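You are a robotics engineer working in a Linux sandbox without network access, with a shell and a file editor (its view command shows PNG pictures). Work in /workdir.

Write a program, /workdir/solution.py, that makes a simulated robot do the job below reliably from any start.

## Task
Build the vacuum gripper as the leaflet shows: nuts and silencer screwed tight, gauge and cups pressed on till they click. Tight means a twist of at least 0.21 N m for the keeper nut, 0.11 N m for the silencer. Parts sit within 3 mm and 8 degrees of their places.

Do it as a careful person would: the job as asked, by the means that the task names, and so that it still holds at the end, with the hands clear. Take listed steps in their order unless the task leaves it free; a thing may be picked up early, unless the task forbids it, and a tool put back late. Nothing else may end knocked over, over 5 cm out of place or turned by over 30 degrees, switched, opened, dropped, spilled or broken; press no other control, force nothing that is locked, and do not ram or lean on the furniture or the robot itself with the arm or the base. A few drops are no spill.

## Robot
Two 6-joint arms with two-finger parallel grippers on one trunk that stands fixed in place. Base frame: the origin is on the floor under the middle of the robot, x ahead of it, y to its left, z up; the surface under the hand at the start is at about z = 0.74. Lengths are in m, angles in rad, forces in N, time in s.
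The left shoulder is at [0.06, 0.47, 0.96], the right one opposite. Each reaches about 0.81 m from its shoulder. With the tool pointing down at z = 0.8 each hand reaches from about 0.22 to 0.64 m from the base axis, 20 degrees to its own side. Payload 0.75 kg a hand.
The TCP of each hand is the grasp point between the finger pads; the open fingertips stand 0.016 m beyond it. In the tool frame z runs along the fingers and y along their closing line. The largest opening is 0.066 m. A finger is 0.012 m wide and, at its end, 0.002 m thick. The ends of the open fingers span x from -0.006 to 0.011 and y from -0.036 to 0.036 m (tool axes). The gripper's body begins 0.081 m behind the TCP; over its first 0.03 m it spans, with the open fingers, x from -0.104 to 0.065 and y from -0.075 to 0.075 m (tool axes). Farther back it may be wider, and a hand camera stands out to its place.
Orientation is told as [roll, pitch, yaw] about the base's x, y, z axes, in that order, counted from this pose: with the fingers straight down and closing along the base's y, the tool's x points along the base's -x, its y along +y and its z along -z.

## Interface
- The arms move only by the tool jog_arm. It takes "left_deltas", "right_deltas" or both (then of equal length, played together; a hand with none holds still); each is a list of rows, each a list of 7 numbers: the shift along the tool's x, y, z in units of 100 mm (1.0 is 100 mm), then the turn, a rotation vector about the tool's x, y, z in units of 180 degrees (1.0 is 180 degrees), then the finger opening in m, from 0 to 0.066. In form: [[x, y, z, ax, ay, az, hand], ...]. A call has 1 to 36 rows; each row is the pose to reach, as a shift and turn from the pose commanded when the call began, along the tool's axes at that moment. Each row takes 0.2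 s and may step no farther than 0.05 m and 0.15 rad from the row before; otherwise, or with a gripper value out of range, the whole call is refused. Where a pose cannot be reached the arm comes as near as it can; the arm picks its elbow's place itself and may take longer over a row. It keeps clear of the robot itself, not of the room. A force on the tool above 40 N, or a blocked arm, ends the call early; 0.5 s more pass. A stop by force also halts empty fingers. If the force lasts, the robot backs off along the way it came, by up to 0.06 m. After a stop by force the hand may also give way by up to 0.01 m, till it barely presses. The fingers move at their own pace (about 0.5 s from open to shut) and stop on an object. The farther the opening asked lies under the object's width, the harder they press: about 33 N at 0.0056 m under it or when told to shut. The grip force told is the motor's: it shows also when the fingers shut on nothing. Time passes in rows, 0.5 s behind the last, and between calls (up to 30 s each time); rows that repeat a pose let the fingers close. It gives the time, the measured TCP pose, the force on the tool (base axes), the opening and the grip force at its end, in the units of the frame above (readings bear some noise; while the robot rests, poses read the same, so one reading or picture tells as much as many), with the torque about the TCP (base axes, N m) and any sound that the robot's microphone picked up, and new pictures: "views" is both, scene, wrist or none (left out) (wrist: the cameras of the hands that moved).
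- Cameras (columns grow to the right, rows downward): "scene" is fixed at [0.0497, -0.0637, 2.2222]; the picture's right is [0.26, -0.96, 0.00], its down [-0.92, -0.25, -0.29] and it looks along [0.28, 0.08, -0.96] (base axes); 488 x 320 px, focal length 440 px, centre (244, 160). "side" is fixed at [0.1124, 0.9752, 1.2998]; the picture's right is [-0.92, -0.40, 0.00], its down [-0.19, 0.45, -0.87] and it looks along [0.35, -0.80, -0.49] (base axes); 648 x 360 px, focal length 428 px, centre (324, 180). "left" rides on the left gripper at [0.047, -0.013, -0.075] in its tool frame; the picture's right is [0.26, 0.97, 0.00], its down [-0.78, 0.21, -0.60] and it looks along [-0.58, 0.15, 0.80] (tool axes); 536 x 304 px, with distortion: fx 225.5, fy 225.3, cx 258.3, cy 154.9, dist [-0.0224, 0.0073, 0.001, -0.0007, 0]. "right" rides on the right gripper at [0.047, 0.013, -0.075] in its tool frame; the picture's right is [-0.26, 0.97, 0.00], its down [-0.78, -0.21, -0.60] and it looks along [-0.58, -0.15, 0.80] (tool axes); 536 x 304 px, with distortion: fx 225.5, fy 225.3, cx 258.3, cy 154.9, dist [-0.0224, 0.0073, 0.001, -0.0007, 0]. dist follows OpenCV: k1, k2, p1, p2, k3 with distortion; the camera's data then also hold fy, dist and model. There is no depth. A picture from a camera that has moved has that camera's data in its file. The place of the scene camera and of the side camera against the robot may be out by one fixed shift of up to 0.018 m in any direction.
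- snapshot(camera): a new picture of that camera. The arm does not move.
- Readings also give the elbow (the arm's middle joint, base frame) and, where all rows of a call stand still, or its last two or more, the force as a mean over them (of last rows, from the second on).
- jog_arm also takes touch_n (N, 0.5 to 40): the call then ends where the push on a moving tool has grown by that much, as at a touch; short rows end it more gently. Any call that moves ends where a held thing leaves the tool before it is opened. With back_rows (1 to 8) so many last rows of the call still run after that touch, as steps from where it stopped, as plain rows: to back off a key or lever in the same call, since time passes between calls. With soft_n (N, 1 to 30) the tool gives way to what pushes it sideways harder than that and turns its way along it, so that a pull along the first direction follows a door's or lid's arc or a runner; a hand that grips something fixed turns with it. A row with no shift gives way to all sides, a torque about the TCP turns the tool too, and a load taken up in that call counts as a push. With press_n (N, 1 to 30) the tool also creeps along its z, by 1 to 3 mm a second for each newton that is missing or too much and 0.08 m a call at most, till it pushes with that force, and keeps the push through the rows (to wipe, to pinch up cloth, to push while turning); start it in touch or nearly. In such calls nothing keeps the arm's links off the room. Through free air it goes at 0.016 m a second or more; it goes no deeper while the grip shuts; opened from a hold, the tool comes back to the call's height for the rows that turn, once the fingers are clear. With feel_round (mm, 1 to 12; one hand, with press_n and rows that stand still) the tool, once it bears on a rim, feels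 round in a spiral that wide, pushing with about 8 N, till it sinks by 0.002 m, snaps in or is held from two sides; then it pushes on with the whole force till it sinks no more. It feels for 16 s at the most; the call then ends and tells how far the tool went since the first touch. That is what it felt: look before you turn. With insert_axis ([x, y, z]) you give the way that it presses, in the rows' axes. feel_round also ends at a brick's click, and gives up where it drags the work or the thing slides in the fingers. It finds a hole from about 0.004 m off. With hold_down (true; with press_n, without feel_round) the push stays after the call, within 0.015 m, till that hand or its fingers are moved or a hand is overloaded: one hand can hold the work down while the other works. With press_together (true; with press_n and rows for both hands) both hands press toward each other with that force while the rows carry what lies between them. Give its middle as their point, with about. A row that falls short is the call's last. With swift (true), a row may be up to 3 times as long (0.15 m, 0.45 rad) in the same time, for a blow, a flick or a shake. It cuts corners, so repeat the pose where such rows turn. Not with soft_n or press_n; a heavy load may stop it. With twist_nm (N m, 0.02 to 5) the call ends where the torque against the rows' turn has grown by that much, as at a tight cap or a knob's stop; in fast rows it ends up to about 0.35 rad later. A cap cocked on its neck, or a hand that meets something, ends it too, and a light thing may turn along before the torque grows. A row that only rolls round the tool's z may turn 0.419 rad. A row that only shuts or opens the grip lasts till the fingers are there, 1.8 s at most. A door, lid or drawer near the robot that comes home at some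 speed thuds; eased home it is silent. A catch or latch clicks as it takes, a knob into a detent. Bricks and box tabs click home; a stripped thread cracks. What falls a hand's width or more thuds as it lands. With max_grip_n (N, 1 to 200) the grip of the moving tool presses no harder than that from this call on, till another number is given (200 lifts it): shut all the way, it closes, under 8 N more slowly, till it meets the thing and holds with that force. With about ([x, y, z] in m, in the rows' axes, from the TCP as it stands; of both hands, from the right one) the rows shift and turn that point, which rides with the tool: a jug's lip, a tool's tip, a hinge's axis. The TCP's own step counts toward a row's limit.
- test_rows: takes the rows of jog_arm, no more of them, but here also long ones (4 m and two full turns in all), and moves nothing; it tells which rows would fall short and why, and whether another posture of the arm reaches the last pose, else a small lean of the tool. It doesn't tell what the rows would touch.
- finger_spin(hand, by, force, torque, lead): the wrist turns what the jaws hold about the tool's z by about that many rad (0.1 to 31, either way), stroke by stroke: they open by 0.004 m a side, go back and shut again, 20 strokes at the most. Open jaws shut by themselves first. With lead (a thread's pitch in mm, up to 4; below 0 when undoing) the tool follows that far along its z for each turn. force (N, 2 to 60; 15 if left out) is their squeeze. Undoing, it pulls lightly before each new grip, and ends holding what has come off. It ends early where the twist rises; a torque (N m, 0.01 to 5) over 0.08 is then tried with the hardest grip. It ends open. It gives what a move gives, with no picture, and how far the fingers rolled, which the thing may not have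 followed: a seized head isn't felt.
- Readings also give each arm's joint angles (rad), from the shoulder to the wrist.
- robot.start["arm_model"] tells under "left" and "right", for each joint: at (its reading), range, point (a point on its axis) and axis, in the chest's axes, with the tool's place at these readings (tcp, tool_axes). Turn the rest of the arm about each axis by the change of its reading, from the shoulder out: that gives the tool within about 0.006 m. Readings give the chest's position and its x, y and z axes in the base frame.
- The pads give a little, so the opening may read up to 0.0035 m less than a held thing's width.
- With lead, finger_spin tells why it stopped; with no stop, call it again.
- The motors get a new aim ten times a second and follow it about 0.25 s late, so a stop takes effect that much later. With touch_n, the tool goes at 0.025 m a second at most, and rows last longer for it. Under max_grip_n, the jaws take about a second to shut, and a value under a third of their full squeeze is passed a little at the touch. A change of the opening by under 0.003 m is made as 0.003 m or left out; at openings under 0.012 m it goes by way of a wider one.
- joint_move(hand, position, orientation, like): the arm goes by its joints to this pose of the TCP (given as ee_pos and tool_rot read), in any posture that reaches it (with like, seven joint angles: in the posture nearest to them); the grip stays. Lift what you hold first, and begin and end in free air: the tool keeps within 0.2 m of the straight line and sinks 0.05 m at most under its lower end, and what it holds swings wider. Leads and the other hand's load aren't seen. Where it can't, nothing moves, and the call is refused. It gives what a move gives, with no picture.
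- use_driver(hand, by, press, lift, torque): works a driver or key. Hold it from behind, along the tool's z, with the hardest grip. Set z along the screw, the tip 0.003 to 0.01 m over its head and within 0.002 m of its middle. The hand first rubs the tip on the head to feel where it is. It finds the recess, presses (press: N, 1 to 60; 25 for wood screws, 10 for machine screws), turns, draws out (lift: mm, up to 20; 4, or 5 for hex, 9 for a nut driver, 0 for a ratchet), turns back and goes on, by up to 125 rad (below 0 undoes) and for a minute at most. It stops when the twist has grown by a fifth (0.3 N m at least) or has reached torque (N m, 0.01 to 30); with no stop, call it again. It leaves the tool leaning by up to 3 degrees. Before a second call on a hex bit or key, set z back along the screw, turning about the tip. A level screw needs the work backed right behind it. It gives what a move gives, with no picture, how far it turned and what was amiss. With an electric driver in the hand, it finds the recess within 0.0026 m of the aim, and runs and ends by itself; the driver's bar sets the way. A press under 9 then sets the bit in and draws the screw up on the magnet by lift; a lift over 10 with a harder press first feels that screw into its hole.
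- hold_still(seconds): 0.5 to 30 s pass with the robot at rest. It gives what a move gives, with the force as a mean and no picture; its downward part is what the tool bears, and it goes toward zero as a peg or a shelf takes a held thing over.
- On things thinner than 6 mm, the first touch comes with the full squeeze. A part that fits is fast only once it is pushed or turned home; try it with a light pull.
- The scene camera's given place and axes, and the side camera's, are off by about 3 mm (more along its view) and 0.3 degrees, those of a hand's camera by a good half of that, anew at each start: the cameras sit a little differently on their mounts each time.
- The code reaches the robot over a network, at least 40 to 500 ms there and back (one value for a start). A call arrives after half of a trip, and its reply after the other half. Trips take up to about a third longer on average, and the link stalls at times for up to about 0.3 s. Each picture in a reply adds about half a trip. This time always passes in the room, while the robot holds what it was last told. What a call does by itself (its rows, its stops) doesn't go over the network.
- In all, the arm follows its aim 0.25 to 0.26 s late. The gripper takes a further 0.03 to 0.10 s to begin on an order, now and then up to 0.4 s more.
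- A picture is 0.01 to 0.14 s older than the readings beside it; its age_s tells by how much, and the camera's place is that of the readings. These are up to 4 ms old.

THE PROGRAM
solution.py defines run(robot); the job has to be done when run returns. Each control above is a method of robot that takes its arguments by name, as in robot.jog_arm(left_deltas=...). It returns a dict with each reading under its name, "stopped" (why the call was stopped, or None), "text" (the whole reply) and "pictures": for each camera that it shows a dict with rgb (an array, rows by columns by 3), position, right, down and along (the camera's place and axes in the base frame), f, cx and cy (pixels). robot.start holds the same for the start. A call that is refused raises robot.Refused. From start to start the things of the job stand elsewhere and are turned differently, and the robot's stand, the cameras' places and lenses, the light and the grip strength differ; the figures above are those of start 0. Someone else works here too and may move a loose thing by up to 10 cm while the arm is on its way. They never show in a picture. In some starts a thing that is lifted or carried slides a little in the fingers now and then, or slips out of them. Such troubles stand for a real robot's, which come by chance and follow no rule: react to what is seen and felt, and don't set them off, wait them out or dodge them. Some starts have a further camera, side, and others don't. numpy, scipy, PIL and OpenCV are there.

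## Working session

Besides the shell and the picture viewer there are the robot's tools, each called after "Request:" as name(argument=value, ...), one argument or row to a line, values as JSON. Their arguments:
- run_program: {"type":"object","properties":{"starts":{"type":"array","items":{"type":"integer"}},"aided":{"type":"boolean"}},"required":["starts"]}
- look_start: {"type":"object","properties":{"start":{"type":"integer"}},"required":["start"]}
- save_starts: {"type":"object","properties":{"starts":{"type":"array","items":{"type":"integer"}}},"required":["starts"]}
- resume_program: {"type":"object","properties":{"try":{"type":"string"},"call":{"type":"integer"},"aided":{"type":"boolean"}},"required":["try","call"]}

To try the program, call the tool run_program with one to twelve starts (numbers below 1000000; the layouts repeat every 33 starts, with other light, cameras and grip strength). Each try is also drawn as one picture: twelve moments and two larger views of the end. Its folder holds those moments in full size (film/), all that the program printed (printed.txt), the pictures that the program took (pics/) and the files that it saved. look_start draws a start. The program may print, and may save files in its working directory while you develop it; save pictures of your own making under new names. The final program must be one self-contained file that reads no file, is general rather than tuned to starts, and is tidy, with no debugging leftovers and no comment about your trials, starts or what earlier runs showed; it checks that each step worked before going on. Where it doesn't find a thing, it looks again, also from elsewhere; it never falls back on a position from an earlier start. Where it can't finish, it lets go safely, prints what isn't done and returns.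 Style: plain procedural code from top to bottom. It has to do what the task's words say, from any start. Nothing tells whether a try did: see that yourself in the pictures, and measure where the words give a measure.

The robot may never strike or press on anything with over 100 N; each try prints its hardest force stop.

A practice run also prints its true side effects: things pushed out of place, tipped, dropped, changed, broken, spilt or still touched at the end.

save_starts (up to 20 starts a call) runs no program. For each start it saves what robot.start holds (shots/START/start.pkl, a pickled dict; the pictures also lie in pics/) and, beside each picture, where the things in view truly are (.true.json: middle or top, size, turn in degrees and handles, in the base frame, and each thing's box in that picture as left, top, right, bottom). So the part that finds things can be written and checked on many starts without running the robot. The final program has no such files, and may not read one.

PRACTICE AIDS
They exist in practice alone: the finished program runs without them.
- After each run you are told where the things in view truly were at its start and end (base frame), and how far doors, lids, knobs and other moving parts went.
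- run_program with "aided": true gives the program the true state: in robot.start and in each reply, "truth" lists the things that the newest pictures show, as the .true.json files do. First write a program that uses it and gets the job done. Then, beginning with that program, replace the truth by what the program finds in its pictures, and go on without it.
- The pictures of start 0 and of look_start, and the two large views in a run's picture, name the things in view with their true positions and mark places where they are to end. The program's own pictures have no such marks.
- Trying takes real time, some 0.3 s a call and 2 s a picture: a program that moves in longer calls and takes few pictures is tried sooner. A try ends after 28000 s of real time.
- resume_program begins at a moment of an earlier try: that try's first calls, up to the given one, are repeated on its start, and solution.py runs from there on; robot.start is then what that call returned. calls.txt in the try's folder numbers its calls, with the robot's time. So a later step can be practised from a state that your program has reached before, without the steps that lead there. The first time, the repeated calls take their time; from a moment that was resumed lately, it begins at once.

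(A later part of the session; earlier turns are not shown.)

Request:
run_program(
  starts=[409,408,406,414,415,416,419,420,421,423,425,426],
  aided=false,
)

```text
start 409: the program ran to its end; ended at 1611 s after 923 calls; force stops 0; side effects: none; picture: runs/030_start409/film.png
truly, at the start (base frame, m): bronze filter middle [0.619, 0.37, 0.755], turned 76.0 degrees; cup stem middle [0.418, 0.31, 0.765], turned -121.0 degrees; bronze filter middle [0.275, 0.546, 0.755], turned 12.0 degrees; cup stem middle [0.589, 0.024, 0.765], turned 82.0 degrees; bronze filter middle [0.585, 0.235, 0.755], turned -34.0 degrees; cup stem middle [0.395, 0.395, 0.765], turned -138.0 degrees; bronze filter middle [0.446, 0.44, 0.755], turned -65.0 degrees; cup stem middle [0.278, 0.376, 0.765], turned 45.0 degrees; keeper bar middle [0.355, -0.362, 0.745], turned 91.0 degrees; keeper bar middle [0.261, -0.149, 0.745], turned -114.0 degrees; ejector cartridge middle [0.227, 0.38, 0.756], turned -123.0 degrees; bellows cup middle [0.488, -0.184, 0.758], turned -152.0 degrees; bellows cup middle [0.571, -0.415, 0.758], turned 20.0 degrees; bellows cup middle [0.587, -0.169, 0.758], turned -178.0 degrees; bellows cup middle [0.397, -0.199, 0.758], turned -134.0 degrees; keeper nut middle [0.657, -0.25, 0.75], turned -18.0 degrees
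truly, at the end (base frame, m): bronze filter middle [0.475, -0.02, 0.787], turned 72.0 degrees; cup stem middle [0.475, -0.02, 0.811], turned -17.0 degrees; bronze filter middle [0.395, -0.02, 0.787], turned -162.0 degrees; cup stem middle [0.395, 0.12, 0.811], turned -156.0 degrees; bronze filter middle [0.395, 0.12, 0.787], turned -46.0 degrees; cup stem middle [0.474, 0.12, 0.811], turned -143.0 degrees; bronze filter middle [0.475, 0.12, 0.787], turned -100.0 degrees; cup stem middle [0.395, -0.019, 0.811], turned 113.0 degrees; keeper bar middle [0.395, 0.051, 0.795], turned -90.0 degrees; keeper bar middle [0.475, 0.049, 0.795], turned -90.0 degrees; ejector cartridge middle [0.435, -0.068, 0.788], turned -112.0 degrees; bellows cup middle [0.395, 0.12, 0.844], turned 125.0 degrees; bellows cup middle [0.474, 0.12, 0.844], turned 168.0 degrees; bellows cup middle [0.475, -0.02, 0.844], turned -160.0 degrees; bellows cup middle [0.395, -0.019, 0.844], turned -108.0 degrees; keeper nut middle [0.475, 0.05, 0.81], turned -41.0 degrees
Trying again: no cartridge is found that can be taken.
Trying again: the bar is not as it was seen.
Trying again: the nut is not as it was seen.
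Trying again: the nut is not as it was seen.
Trying again: no nut is found that can be taken.
Trying again: no nut is found that can be taken.
Trying again: the nut is not as it was seen.
The vacuum gripper is built.

start 408: the program ran to its end; ended at 2835 s after 1424 calls; force stops 0; side effects: none; picture: runs/030_start408/film.png
truly, at the start (base frame, m): bronze filter middle [0.506, 0.286, 0.755], turned -66.0 degrees; cup stem middle [0.285, 0.245, 0.765], turned -120.0 degrees; bronze filter middle [0.461, 0.39, 0.759], turned 18.0 degrees; cup stem middle [0.495, 0.019, 0.765], turned -77.0 degrees; bronze filter middle [0.524, 0.106, 0.755], turned -83.0 degrees; cup stem middle [0.197, 0.121, 0.765], turned 62.0 degrees; bronze filter middle [0.546, 0.498, 0.755], turned -67.0 degrees; cup stem middle [0.599, 0.266, 0.765], turned 73.0 degrees; keeper bar middle [0.367, -0.308, 0.745], turned 75.0 degrees; keeper bar middle [0.218, -0.239, 0.745], turned -99.0 degrees; bellows cup middle [0.534, -0.395, 0.758], turned 112.0 degrees; bellows cup middle [0.451, -0.275, 0.758], turned -175.0 degrees; bellows cup middle [0.22, -0.032, 0.758], turned 87.0 degrees; bellows cup middle [0.446, -0.524, 0.758], turned -9.0 degrees; keeper nut middle [0.512, -0.098, 0.75], turned 174.0 degrees; keeper nut middle [0.53, -0.173, 0.75], turned 42.0 degrees
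truly, at the end (base frame, m): bronze filter middle [0.345, 0.07, 0.787], turned -109.0 degrees; cup stem middle [0.261, 0.336, 0.765], turned -120.0 degrees; bronze filter middle [0.344, -0.071, 0.787], turned 10.0 degrees; cup stem middle [0.344, -0.07, 0.811], turned -1.0 degrees; bronze filter middle [0.425, -0.071, 0.787], turned -121.0 degrees; cup stem middle [0.197, 0.121, 0.765], turned 62.0 degrees; bronze filter middle [0.424, 0.07, 0.787], turned -128.0 degrees; cup stem middle [0.345, 0.07, 0.811], turned 151.0 degrees; keeper bar middle [0.424, 0.0, 0.791], turned -90.0 degrees; keeper bar middle [0.345, 0.0, 0.795], turned -90.0 degrees; bellows cup middle [0.534, -0.395, 0.758], turned 112.0 degrees; bellows cup middle [0.451, -0.275, 0.758], turned -175.0 degrees; bellows cup middle [0.22, -0.032, 0.758], turned 87.0 degrees; bellows cup middle [0.446, -0.524, 0.758], turned -9.0 degrees; keeper nut middle [0.425, -0.001, 0.81], turned -136.0 degrees; keeper nut middle [0.345, 0.0, 0.81], turned -126.0 degrees
Trying again: the stem is not as it was seen.
Trying again: the stem is not as it was seen.
Trying again: no stem is found that can be taken.
Trying again: the stem is not as it was seen.
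Trying again: the bar slipped.
Trying again: the plate is not seen.
Trying again: the plate is not seen.
Trying again: the plate is not seen.
Trying again: the plate is not seen.
Trying again: the plate is not seen.
Trying again: the plate is not seen.
Trying again: the plate is not seen.
Trying again: the plate is not seen.
Trying again: the plate is not seen.
Trying again: the plate is not seen.
Trying again: the plate is not seen.
Trying again: the plate is not seen.
Trying again: the plate is not seen.
Trying again: the plate is not seen.
Trying again: the plate is not seen.
Trying again: the plate is not seen.
Trying again: the plate is not seen.
Trying again: the plate is not seen.
Trying again: the plate is not seen.
Trying again: the plate is not seen.
Trying again: the plate is not seen.
Trying again: the plate is not seen.
Trying again: the plate is not seen.
Trying again: the plate is not seen.
Trying again: the plate is not seen.
Trying again: the plate is not seen.
Not fitted: silencer, cup, cup, cup, cup.

start 406: the program ran to its end; ended at 1635 s after 968 calls; force stops 0; side effects: none; picture: runs/030_start406/film.png
truly, at the start (base frame, m): bronze filter middle [0.412, 0.467, 0.755], turned 168.0 degrees; cup stem middle [0.349, 0.563, 0.765], turned 28.0 degrees; bronze filter middle [0.685, 0.471, 0.755], turned -80.0 degrees; cup stem middle [0.443, 0.532, 0.765], turned -137.0 degrees; bronze filter middle [0.627, 0.32, 0.755], turned -21.0 degrees; cup stem middle [0.349, 0.273, 0.765], turned -155.0 degrees; bronze filter middle [0.721, 0.443, 0.755], turned -91.0 degrees; cup stem middle [0.405, 0.629, 0.765], turned -173.0 degrees; keeper bar middle [0.682, -0.25, 0.745], turned 87.0 degrees; keeper bar middle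 [0.468, -0.36, 0.745], turned -147.0 degrees; ejector cartridge middle [0.749, 0.56, 0.756], turned -75.0 degrees; bellows cup middle [0.615, 0.058, 0.758], turned 16.0 degrees; bellows cup middle [0.341, -0.139, 0.758], turned -177.0 degrees; bellows cup middle [0.375, 0.116, 0.758], turned -58.0 degrees; bellows cup middle [0.309, 0.037, 0.758], turned -80.0 degrees; keeper nut middle [0.391, -0.065, 0.75], turned -148.0 degrees
truly, at the end (base frame, m): bronze filter middle [0.524, 0.22, 0.787], turned 148.0 degrees; cup stem middle [0.445, 0.081, 0.811], turned -31.0 degrees; bronze filter middle [0.444, 0.221, 0.787], turned -64.0 degrees; cup stem middle [0.525, 0.08, 0.811], turned -126.0 degrees; bronze filter middle [0.525, 0.08, 0.787], turned -48.0 degrees; cup stem middle [0.444, 0.221, 0.811], turned -156.0 degrees; bronze filter middle [0.445, 0.08, 0.787], turned -104.0 degrees; cup stem middle [0.524, 0.22, 0.811], turned 135.0 degrees; keeper bar middle [0.445, 0.151, 0.795], turned 91.0 degrees; keeper bar middle [0.525, 0.15, 0.795], turned -89.0 degrees; ejector cartridge middle [0.485, 0.032, 0.788], turned -177.0 degrees; bellows cup middle [0.524, 0.22, 0.844], turned -116.0 degrees; bellows cup middle [0.445, 0.081, 0.844], turned -157.0 degrees; bellows cup middle [0.444, 0.221, 0.844], turned -93.0 degrees; bellows cup middle [0.525, 0.08, 0.844], turned -30.0 degrees; keeper nut middle [0.525, 0.15, 0.81], turned -61.0 degrees
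Trying again: the stem is not as it was seen.
Trying again: the fingers did not close on the gauge.
The vacuum gripper is built.

start 414: the program ran to its end; ended at 656 s after 481 calls; force stops 0; side effects: none; picture: runs/030_start414/film.png
truly, at the start (base frame, m): bronze filter middle [0.503, 0.181, 0.747], turned 180.0 degrees; cup stem middle [0.477, 0.275, 0.765], turned -9.0 degrees; bronze filter middle [0.382, 0.238, 0.755], turned -82.0 degrees; cup stem middle [0.597, 0.489, 0.765], turned 97.0 degrees; bronze filter middle [0.314, 0.031, 0.755], turned 169.0 degrees; cup stem middle [0.739, 0.375, 0.765], turned 135.0 degrees; bronze filter middle [0.694, 0.386, 0.755], turned -168.0 degrees; cup stem middle [0.422, 0.13, 0.765], turned 0.0 degrees; keeper bar middle [0.444, -0.276, 0.745], turned -93.0 degrees; keeper bar middle [0.365, -0.342, 0.745], turned -77.0 degrees; ejector cartridge middle [0.361, -0.019, 0.756], turned 3.0 degrees; bellows cup middle [0.636, -0.49, 0.758], turned 73.0 degrees; bellows cup middle [0.741, -0.312, 0.758], turned -29.0 degrees; bellows cup middle [0.65, -0.208, 0.758], turned -54.0 degrees; bellows cup middle [0.575, -0.366, 0.758], turned 30.0 degrees; keeper nut middle [0.361, -0.195, 0.75], turned -179.0 degrees
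truly, at the end (base frame, m): cup stem middle [0.576, -0.07, 0.811], turned -53.0 degrees; bronze filter middle [0.495, 0.07, 0.787], turned -39.0 degrees; cup stem middle [0.575, 0.07, 0.811], turned 35.0 degrees; bronze filter middle [0.575, -0.07, 0.787], turned 104.0 degrees; cup stem middle [0.823, 0.417, 0.765], turned 133.0 degrees; bronze filter middle [0.575, 0.07, 0.787], turned 171.0 degrees; cup stem middle [0.495, 0.07, 0.811], turned -40.0 degrees; keeper bar middle [0.444, -0.276, 0.745], turned -93.0 degrees; keeper bar middle [0.365, -0.342, 0.745], turned -77.0 degrees; ejector cartridge middle [0.536, -0.118, 0.788], turned -16.0 degrees; bellows cup middle [0.636, -0.49, 0.758], turned 73.0 degrees; bellows cup middle [0.741, -0.312, 0.758], turned -29.0 degrees; bellows cup middle [0.65, -0.208, 0.758], turned -54.0 degrees; bellows cup middle [0.575, -0.366, 0.758], turned 30.0 degrees; keeper nut middle [0.361, -0.195, 0.75], turned -179.0 degrees; keeper nut middle [0.538, -0.223, 0.75], turned 179.0 degrees
Trying again: the filter is not as it was seen.
Trying again: the stem slipped.
Trying again: no stem is found that can be taken.
Trying again: no stem is found that can be taken.
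Trying again: no stem is found that can be taken.
Trying again: no stem is found that can be taken.
Trying again: no stem is found that can be taken.
Not fitted: stem, bar, bar, nut, nut, gauge, silencer, cup, cup, cup, cup.

start 415: the program ran to its end; ended at 1663 s after 970 calls; force stops 1, the hardest at 40 N; side effects: none; picture: runs/030_start415/film.png
truly, at the start (base frame, m): bronze filter middle [0.562, 0.23, 0.755], turned -131.0 degrees; cup stem middle [0.444, 0.42, 0.765], turned 0.0 degrees; bronze filter middle [0.634, 0.352, 0.755], turned -131.0 degrees; cup stem middle [0.551, 0.181, 0.765], turned -85.0 degrees; bronze filter middle [0.234, 0.315, 0.755], turned -161.0 degrees; cup stem middle [0.243, 0.101, 0.765], turned -21.0 degrees; bronze filter middle [0.384, 0.391, 0.755], turned 121.0 degrees; cup stem middle [0.312, 0.117, 0.765], turned 3.0 degrees; keeper bar middle [0.347, -0.304, 0.745], turned 93.0 degrees; keeper bar middle [0.259, -0.209, 0.745], turned -101.0 degrees; ejector cartridge middle [0.584, 0.307, 0.756], turned 153.0 degrees; bellows cup middle [0.408, -0.453, 0.758], turned -169.0 degrees; bellows cup middle [0.448, -0.243, 0.758], turned 58.0 degrees; bellows cup middle [0.433, -0.142, 0.758], turned 107.0 degrees; bellows cup middle [0.504, -0.336, 0.758], turned -143.0 degrees; keeper nut middle [0.529, -0.139, 0.75], turned 115.0 degrees
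truly, at the end (base frame, m): bronze filter middle [0.395, 0.119, 0.787], turned -111.0 degrees; cup stem middle [0.475, 0.12, 0.811], turned -42.0 degrees; bronze filter middle [0.475, -0.021, 0.787], turned -139.0 degrees; cup stem middle [0.395, 0.119, 0.811], turned -130.0 degrees; bronze filter middle [0.395, -0.021, 0.787], turned -46.0 degrees; cup stem middle [0.395, -0.021, 0.811], turned -99.0 degrees; bronze filter middle [0.475, 0.12, 0.787], turned 65.0 degrees; cup stem middle [0.475, -0.021, 0.811], turned -27.0 degrees; keeper bar middle [0.475, 0.049, 0.795], turned -90.0 degrees; keeper bar middle [0.395, 0.049, 0.795], turned -90.0 degrees; ejector cartridge middle [0.435, -0.069, 0.788], turned 103.0 degrees; bellows cup middle [0.395, 0.119, 0.844], turned -1.0 degrees; bellows cup middle [0.475, -0.021, 0.844], turned 126.0 degrees; bellows cup middle [0.395, -0.021, 0.844], turned -18.0 degrees; bellows cup middle [0.475, 0.12, 0.844], turned 135.0 degrees; keeper nut middle [0.395, 0.05, 0.81], turned -2.0 degrees
Trying again: the fingers did not close on the gauge.
Trying again: the cup is not as it was seen.
The vacuum gripper is built.

start 416: the program ran to its end; ended at 1655 s after 1076 calls; force stops 1, the hardest at 40 N; side effects: none; picture: runs/030_start416/film.png
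truly, at the start (base frame, m): bronze filter middle [0.497, 0.358, 0.755], turned 172.0 degrees; cup stem middle [0.334, 0.325, 0.765], turned 116.0 degrees; bronze filter middle [0.323, 0.413, 0.755], turned 87.0 degrees; cup stem middle [0.627, 0.151, 0.765], turned 167.0 degrees; bronze filter middle [0.45, 0.488, 0.755], turned -135.0 degrees; cup stem middle [0.407, 0.244, 0.765], turned 145.0 degrees; bronze filter middle [0.608, -0.006, 0.755], turned -129.0 degrees; cup stem middle [0.376, 0.391, 0.765], turned 66.0 degrees; keeper bar middle [0.586, -0.351, 0.745], turned 100.0 degrees; keeper bar middle [0.339, -0.294, 0.745], turned -120.0 degrees; ejector cartridge middle [0.668, 0.346, 0.756], turned -27.0 degrees; bellows cup middle [0.47, -0.312, 0.758], turned -87.0 degrees; bellows cup middle [0.393, -0.458, 0.758], turned 31.0 degrees; bellows cup middle [0.471, -0.224, 0.758], turned -52.0 degrees; bellows cup middle [0.594, -0.124, 0.758], turned 54.0 degrees; keeper nut middle [0.578, -0.512, 0.75], turned -100.0 degrees
truly, at the end (base frame, m): bronze filter middle [0.526, 0.07, 0.787], turned 105.0 degrees; cup stem middle [0.444, -0.069, 0.811], turned -156.0 degrees; bronze filter middle [0.445, -0.069, 0.787], turned 142.0 degrees; cup stem middle [0.525, -0.07, 0.811], turned -178.0 degrees; bronze filter middle [0.445, 0.07, 0.787], turned 175.0 degrees; cup stem middle [0.526, 0.07, 0.811], turned -171.0 degrees; bronze filter middle [0.525, -0.07, 0.787], turned -139.0 degrees; cup stem middle [0.446, 0.07, 0.811], turned 73.0 degrees; keeper bar middle [0.525, 0.0, 0.795], turned 90.0 degrees; keeper bar middle [0.445, 0.001, 0.795], turned -90.0 degrees; ejector cartridge middle [0.485, -0.118, 0.788], turned -20.0 degrees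; bellows cup middle [0.446, 0.07, 0.844], turned 65.0 degrees; bellows cup middle [0.444, -0.069, 0.844], turned 3.0 degrees; bellows cup middle [0.525, -0.07, 0.844], turned -91.0 degrees; bellows cup middle [0.526, 0.07, 0.844], turned 159.0 degrees; keeper nut middle [0.445, 0.001, 0.81], turned -73.0 degrees
The vacuum gripper is built.

start 419: the program ran to its end; ended at 1526 s after 976 calls; force stops 0; side effects: none; picture: runs/030_start419/film.png
truly, at the start (base frame, m): bronze filter middle [0.51, 0.368, 0.755], turned 94.0 degrees; cup stem middle [0.37, 0.169, 0.765], turned 53.0 degrees; bronze filter middle [0.442, 0.209, 0.755], turned -27.0 degrees; cup stem middle [0.33, 0.086, 0.765], turned -102.0 degrees; bronze filter middle [0.316, 0.161, 0.755], turned -144.0 degrees; cup stem middle [0.511, 0.117, 0.765], turned -75.0 degrees; bronze filter middle [0.305, 0.016, 0.755], turned 164.0 degrees; cup stem middle [0.37, 0.299, 0.765], turned -35.0 degrees; keeper bar middle [0.406, -0.414, 0.745], turned 96.0 degrees; keeper bar middle [0.305, -0.192, 0.745], turned 99.0 degrees; ejector cartridge middle [0.613, -0.157, 0.756], turned -166.0 degrees; bellows cup middle [0.603, -0.494, 0.758], turned 114.0 degrees; bellows cup middle [0.549, -0.376, 0.758], turned -178.0 degrees; bellows cup middle [0.33, -0.554, 0.758], turned -125.0 degrees; bellows cup middle [0.684, -0.379, 0.758], turned 32.0 degrees; keeper nut middle [0.411, -0.286, 0.75], turned 80.0 degrees
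truly, at the end (base frame, m): bronze filter middle [0.445, -0.17, 0.787], turned 24.0 degrees; cup stem middle [0.525, -0.17, 0.811], turned 102.0 degrees; bronze filter middle [0.445, -0.031, 0.787], turned 5.0 degrees; cup stem middle [0.524, -0.03, 0.811], turned -122.0 degrees; bronze filter middle [0.525, -0.17, 0.787], turned -142.0 degrees; cup stem middle [0.445, -0.03, 0.811], turned -101.0 degrees; bronze filter middle [0.525, -0.03, 0.787], turned 102.0 degrees; cup stem middle [0.445, -0.17, 0.811], turned -98.0 degrees; keeper bar middle [0.525, -0.1, 0.795], turned -90.0 degrees; keeper bar middle [0.445, -0.1, 0.795], turned 90.0 degrees; ejector cartridge middle [0.484, -0.218, 0.788], turned -127.0 degrees; bellows cup middle [0.525, -0.17, 0.844], turned 150.0 degrees; bellows cup middle [0.445, -0.17, 0.844], turned -123.0 degrees; bellows cup middle [0.445, -0.03, 0.844], turned -169.0 degrees; bellows cup middle [0.524, -0.03, 0.844], turned 67.0 degrees; keeper nut middle [0.445, -0.1, 0.81], turned 132.0 degrees
Trying again: the fingers did not close on the gauge.
Trying again: the cup is not as it was seen.
Trying again: the cup is not as it was seen.
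The vacuum gripper is built.

start 420: the program ran to its end; ended at 1585 s after 1001 calls; force stops 0; side effects: none; picture: runs/030_start420/film.png
truly, at the start (base frame, m): bronze filter middle [0.431, 0.261, 0.755], turned 125.0 degrees; cup stem middle [0.334, 0.293, 0.765], turned 50.0 degrees; bronze filter middle [0.315, 0.03, 0.755], turned 138.0 degrees; cup stem middle [0.49, 0.436, 0.765], turned 68.0 degrees; bronze filter middle [0.297, 0.237, 0.755], turned -115.0 degrees; cup stem middle [0.666, 0.447, 0.765], turned 86.0 degrees; bronze filter middle [0.456, 0.295, 0.755], turned -6.0 degrees; cup stem middle [0.409, 0.419, 0.765], turned -16.0 degrees; keeper bar middle [0.402, -0.224, 0.745], turned -92.0 degrees; keeper bar middle [0.32, -0.182, 0.745], turned -73.0 degrees; ejector cartridge middle [0.395, 0.05, 0.756], turned -36.0 degrees; bellows cup middle [0.649, -0.309, 0.758], turned -70.0 degrees; bellows cup middle [0.518, -0.191, 0.758], turned 78.0 degrees; bellows cup middle [0.594, -0.17, 0.758], turned 30.0 degrees; bellows cup middle [0.6, -0.042, 0.758], turned -150.0 degrees; keeper nut middle [0.489, -0.258, 0.75], turned -13.0 degrees
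truly, at the end (base frame, m): bronze filter middle [0.445, -0.02, 0.787], turned 154.0 degrees; cup stem middle [0.445, -0.02, 0.811], turned 153.0 degrees; bronze filter middle [0.525, 0.12, 0.787], turned 162.0 degrees; cup stem middle [0.524, -0.02, 0.811], turned 157.0 degrees; bronze filter middle [0.445, 0.12, 0.787], turned -122.0 degrees; cup stem middle [0.525, 0.12, 0.811], turned 42.0 degrees; bronze filter middle [0.525, -0.02, 0.787], turned 74.0 degrees; cup stem middle [0.445, 0.12, 0.811], turned -48.0 degrees; keeper bar middle [0.445, 0.051, 0.795], turned 90.0 degrees; keeper bar middle [0.525, 0.05, 0.795], turned -90.0 degrees; ejector cartridge middle [0.485, -0.068, 0.788], turned -120.0 degrees; bellows cup middle [0.524, -0.02, 0.844], turned -21.0 degrees; bellows cup middle [0.525, 0.12, 0.844], turned 132.0 degrees; bellows cup middle [0.445, -0.02, 0.844], turned 40.0 degrees; bellows cup middle [0.445, 0.12, 0.844], turned 49.0 degrees; keeper nut middle [0.445, 0.05, 0.81], turned -101.0 degrees
Trying again: the fingers did not close on the gauge.
The vacuum gripper is built.

start 421: the program ran to its end; ended at 1756 s after 991 calls; force stops 1, the hardest at 40 N; side effects: none; picture: runs/030_start421/film.png
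truly, at the start (base frame, m): bronze filter middle [0.623, 0.103, 0.755], turned 155.0 degrees; cup stem middle [0.468, 0.213, 0.765], turned 101.0 degrees; bronze filter middle [0.415, 0.197, 0.755], turned -109.0 degrees; cup stem middle [0.508, 0.27, 0.765], turned -69.0 degrees; bronze filter middle [0.664, 0.395, 0.755], turned -58.0 degrees; cup stem middle [0.309, -0.003, 0.765], turned -144.0 degrees; bronze filter middle [0.636, -0.101, 0.755], turned -7.0 degrees; cup stem middle [0.353, 0.395, 0.765], turned -122.0 degrees; keeper bar middle [0.455, -0.374, 0.745], turned -107.0 degrees; keeper bar middle [0.316, -0.335, 0.745], turned -78.0 degrees; ejector cartridge middle [0.278, 0.078, 0.756], turned 107.0 degrees; bellows cup middle [0.764, -0.298, 0.758], turned 130.0 degrees; bellows cup middle [0.557, -0.223, 0.758], turned 75.0 degrees; bellows cup middle [0.471, -0.198, 0.758], turned -59.0 degrees; bellows cup middle [0.285, -0.077, 0.758], turned 174.0 degrees; keeper nut middle [0.632, -0.278, 0.75], turned 108.0 degrees
truly, at the end (base frame, m): bronze filter middle [0.445, -0.07, 0.787], turned 134.0 degrees; cup stem middle [0.445, -0.07, 0.811], turned 158.0 degrees; bronze filter middle [0.445, 0.07, 0.787], turned -79.0 degrees; cup stem middle [0.445, 0.07, 0.811], turned -68.0 degrees; bronze filter middle [0.524, 0.07, 0.787], turned -93.0 degrees; cup stem middle [0.524, 0.07, 0.811], turned -102.0 degrees; bronze filter middle [0.525, -0.07, 0.787], turned 24.0 degrees; cup stem middle [0.524, -0.07, 0.811], turned -46.0 degrees; keeper bar middle [0.525, -0.001, 0.795], turned 90.0 degrees; keeper bar middle [0.444, 0.0, 0.795], turned 90.0 degrees; ejector cartridge middle [0.485, -0.118, 0.788], turned 55.0 degrees; bellows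 cup middle [0.445, -0.07, 0.844], turned 82.0 degrees; bellows cup middle [0.524, -0.07, 0.844], turned 90.0 degrees; bellows cup middle [0.445, 0.07, 0.844], turned -97.0 degrees; bellows cup middle [0.524, 0.07, 0.844], turned -148.0 degrees; keeper nut middle [0.445, 0.0, 0.81], turned 161.0 degrees
Trying again: the nut is not as it was seen.
Trying again: the right arm met something.
The vacuum gripper is built.

start 423: the program ran to its end; ended at 2776 s after 1550 calls; force stops 1, the hardest at 40 N; side effects: none; picture: runs/030_start423/film.png
truly, at the start (base frame, m): bronze filter middle [0.648, 0.316, 0.755], turned -153.0 degrees; cup stem middle [0.389, 0.491, 0.765], turned -165.0 degrees; bronze filter middle [0.711, 0.53, 0.755], turned 81.0 degrees; cup stem middle [0.453, 0.419, 0.765], turned -68.0 degrees; bronze filter middle [0.311, 0.142, 0.755], turned -12.0 degrees; cup stem middle [0.362, 0.241, 0.765], turned -116.0 degrees; bronze filter middle [0.263, 0.282, 0.755], turned -36.0 degrees; cup stem middle [0.694, 0.354, 0.765], turned 62.0 degrees; keeper bar middle [0.345, 0.008, 0.745], turned -74.0 degrees; keeper bar middle [0.37, -0.385, 0.745], turned 8.0 degrees; ejector cartridge middle [0.612, 0.213, 0.756], turned 84.0 degrees; bellows cup middle [0.439, -0.199, 0.758], turned 90.0 degrees; bellows cup middle [0.494, -0.282, 0.758], turned -172.0 degrees; bellows cup middle [0.507, -0.383, 0.758], turned 167.0 degrees; bellows cup middle [0.655, -0.23, 0.758], turned 4.0 degrees; keeper nut middle [0.411, -0.138, 0.75], turned 79.0 degrees
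truly, at the end (base frame, m): bronze filter middle [0.445, 0.03, 0.787], turned 152.0 degrees; cup stem middle [0.445, 0.03, 0.811], turned 21.0 degrees; bronze filter middle [0.524, 0.03, 0.787], turned 33.0 degrees; cup stem middle [0.525, 0.17, 0.811], turned -83.0 degrees; bronze filter middle [0.525, 0.17, 0.787], turned 6.0 degrees; cup stem middle [0.445, 0.17, 0.811], turned -147.0 degrees; bronze filter middle [0.445, 0.17, 0.787], turned -31.0 degrees; cup stem middle [0.753, 0.334, 0.765], turned 57.0 degrees; keeper bar middle [0.525, 0.099, 0.793], turned -91.0 degrees; keeper bar middle [0.445, 0.1, 0.795], turned 90.0 degrees; ejector cartridge middle [0.485, -0.018, 0.788], turned 50.0 degrees; bellows cup middle [0.439, -0.199, 0.758], turned 90.0 degrees; bellows cup middle [0.494, -0.282, 0.758], turned -172.0 degrees; bellows cup middle [0.525, 0.169, 0.844], turned -114.0 degrees; bellows cup middle [0.316, 0.096, 0.758], turned 105.0 degrees; keeper nut middle [0.525, 0.1, 0.809], turned 14.0 degrees
Trying again: the stem is not as it was seen.
Trying again: the stem is not as it was seen.
Trying again: no stem is found that can be taken.
Trying again: the plate is not seen.
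Trying again: the plate is not seen.
Trying again: the plate is not seen.
Trying again: the plate is not seen.
Trying again: the plate is not seen.
Trying again: the plate is not seen.
Trying again: the plate is not seen.
Trying again: the plate is not seen.
Trying again: the plate is not seen.
Trying again: the plate is not seen.
Trying again: the plate is not seen.
Trying again: the plate is not seen.
Trying again: the plate is not seen.
Trying again: the plate is not seen.
Trying again: the plate is not seen.
Trying again: the plate is not seen.
Trying again: the plate is not seen.
Trying again: the plate is not seen.
Trying again: the plate is not seen.
Trying again: the plate is not seen.
Trying again: the plate is not seen.
Trying again: the plate is not seen.
Trying again: the plate is not seen.
Not fitted: cup, cup, cup.

start 425: the program ran to its end; ended at 1614 s after 973 calls; force stops 0; side effects: none; picture: runs/030_start425/film.png
truly, at the start (base frame, m): bronze filter middle [0.616, 0.178, 0.755], turned 159.0 degrees; cup stem middle [0.436, 0.484, 0.765], turned 122.0 degrees; bronze filter middle [0.599, 0.242, 0.755], turned -140.0 degrees; cup stem middle [0.321, 0.35, 0.765], turned -64.0 degrees; bronze filter middle [0.313, 0.096, 0.755], turned -160.0 degrees; cup stem middle [0.447, 0.354, 0.765], turned 157.0 degrees; bronze filter middle [0.284, 0.417, 0.755], turned -126.0 degrees; cup stem middle [0.413, 0.423, 0.765], turned 68.0 degrees; keeper bar middle [0.401, -0.199, 0.745], turned -94.0 degrees; keeper bar middle [0.288, -0.159, 0.745], turned -87.0 degrees; ejector cartridge middle [0.613, 0.285, 0.756], turned 131.0 degrees; bellows cup middle [0.691, -0.362, 0.758], turned 151.0 degrees; bellows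 cup middle [0.304, 0.0, 0.758], turned 109.0 degrees; bellows cup middle [0.643, -0.231, 0.758], turned 67.0 degrees; bellows cup middle [0.505, -0.39, 0.758], turned 67.0 degrees; keeper nut middle [0.546, -0.279, 0.75], turned -166.0 degrees
truly, at the end (base frame, m): bronze filter middle [0.525, 0.03, 0.787], turned 153.0 degrees; cup stem middle [0.524, 0.03, 0.811], turned 167.0 degrees; bronze filter middle [0.445, 0.03, 0.787], turned 173.0 degrees; cup stem middle [0.445, 0.031, 0.811], turned 12.0 degrees; bronze filter middle [0.525, 0.17, 0.787], turned -136.0 degrees; cup stem middle [0.525, 0.171, 0.811], turned 140.0 degrees; bronze filter middle [0.445, 0.17, 0.787], turned -150.0 degrees; cup stem middle [0.445, 0.171, 0.811], turned 39.0 degrees; keeper bar middle [0.445, 0.101, 0.795], turned 90.0 degrees; keeper bar middle [0.525, 0.101, 0.795], turned -90.0 degrees; ejector cartridge middle [0.485, -0.018, 0.788], turned 111.0 degrees; bellows cup middle [0.524, 0.03, 0.844], turned -128.0 degrees; bellows cup middle [0.525, 0.171, 0.844], turned 136.0 degrees; bellows cup middle [0.445, 0.031, 0.844], turned 93.0 degrees; bellows cup middle [0.445, 0.171, 0.844], turned 141.0 degrees; keeper nut middle [0.525, 0.1, 0.81], turned -61.0 degrees
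Trying again: the stem is not as it was seen.
The vacuum gripper is built.

start 426: the program ran to its end; ended at 1995 s after 1056 calls; force stops 0; side effects: none; picture: runs/030_start426/film.png
truly, at the start (base frame, m): bronze filter middle [0.469, 0.326, 0.755], turned -13.0 degrees; cup stem middle [0.621, 0.312, 0.765], turned -173.0 degrees; bronze filter middle [0.372, 0.429, 0.755], turned 98.0 degrees; cup stem middle [0.419, 0.356, 0.765], turned 79.0 degrees; bronze filter middle [0.39, 0.481, 0.755], turned 116.0 degrees; cup stem middle [0.476, 0.471, 0.765], turned -31.0 degrees; bronze filter middle [0.47, 0.412, 0.755], turned 48.0 degrees; cup stem middle [0.359, 0.04, 0.765], turned -159.0 degrees; keeper bar middle [0.341, -0.205, 0.745], turned 36.0 degrees; keeper bar middle [0.279, 0.019, 0.745], turned -93.0 degrees; ejector cartridge middle [0.632, 0.484, 0.756], turned 132.0 degrees; bellows cup middle [0.579, -0.116, 0.758], turned -6.0 degrees; bellows cup middle [0.653, -0.379, 0.758], turned 33.0 degrees; bellows cup middle [0.592, 0.04, 0.758], turned 14.0 degrees; bellows cup middle [0.65, -0.192, 0.758], turned -93.0 degrees; keeper nut middle [0.498, -0.283, 0.75], turned -134.0 degrees
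truly, at the end (base frame, m): bronze filter middle [0.525, 0.17, 0.787], turned -27.0 degrees; cup stem middle [0.524, 0.03, 0.811], turned 140.0 degrees; bronze filter middle [0.445, 0.03, 0.787], turned 138.0 degrees; cup stem middle [0.445, 0.17, 0.811], turned 60.0 degrees; bronze filter middle [0.445, 0.17, 0.787], turned 38.0 degrees; cup stem middle [0.525, 0.17, 0.811], turned -64.0 degrees; bronze filter middle [0.524, 0.03, 0.787], turned -103.0 degrees; cup stem middle [0.445, 0.03, 0.811], turned -174.0 degrees; keeper bar middle [0.446, 0.1, 0.795], turned 90.0 degrees; keeper bar middle [0.525, 0.099, 0.795], turned -90.0 degrees; ejector cartridge middle [0.485, -0.018, 0.788], turned 50.0 degrees; bellows cup middle [0.525, 0.17, 0.844], turned 25.0 degrees; bellows cup middle [0.445, 0.17, 0.844], turned -112.0 degrees; bellows cup middle [0.622, 0.02, 0.759], turned -36.0 degrees; bellows cup middle [0.524, 0.03, 0.844], turned -40.0 degrees; keeper nut middle [0.445, 0.1, 0.81], turned -13.0 degrees
Trying again: the cup slipped.
Trying again: the fingers did not close on the gauge.
Trying again: the cup is not as it was seen.
Trying again: no cup is found that can be taken.
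Trying again: no cup is found that can be taken.
Trying again: no cup is found that can be taken.
Trying again: no cup is found that can be taken.
Trying again: no cup is found that can be taken.
Not fitted: cup.
```

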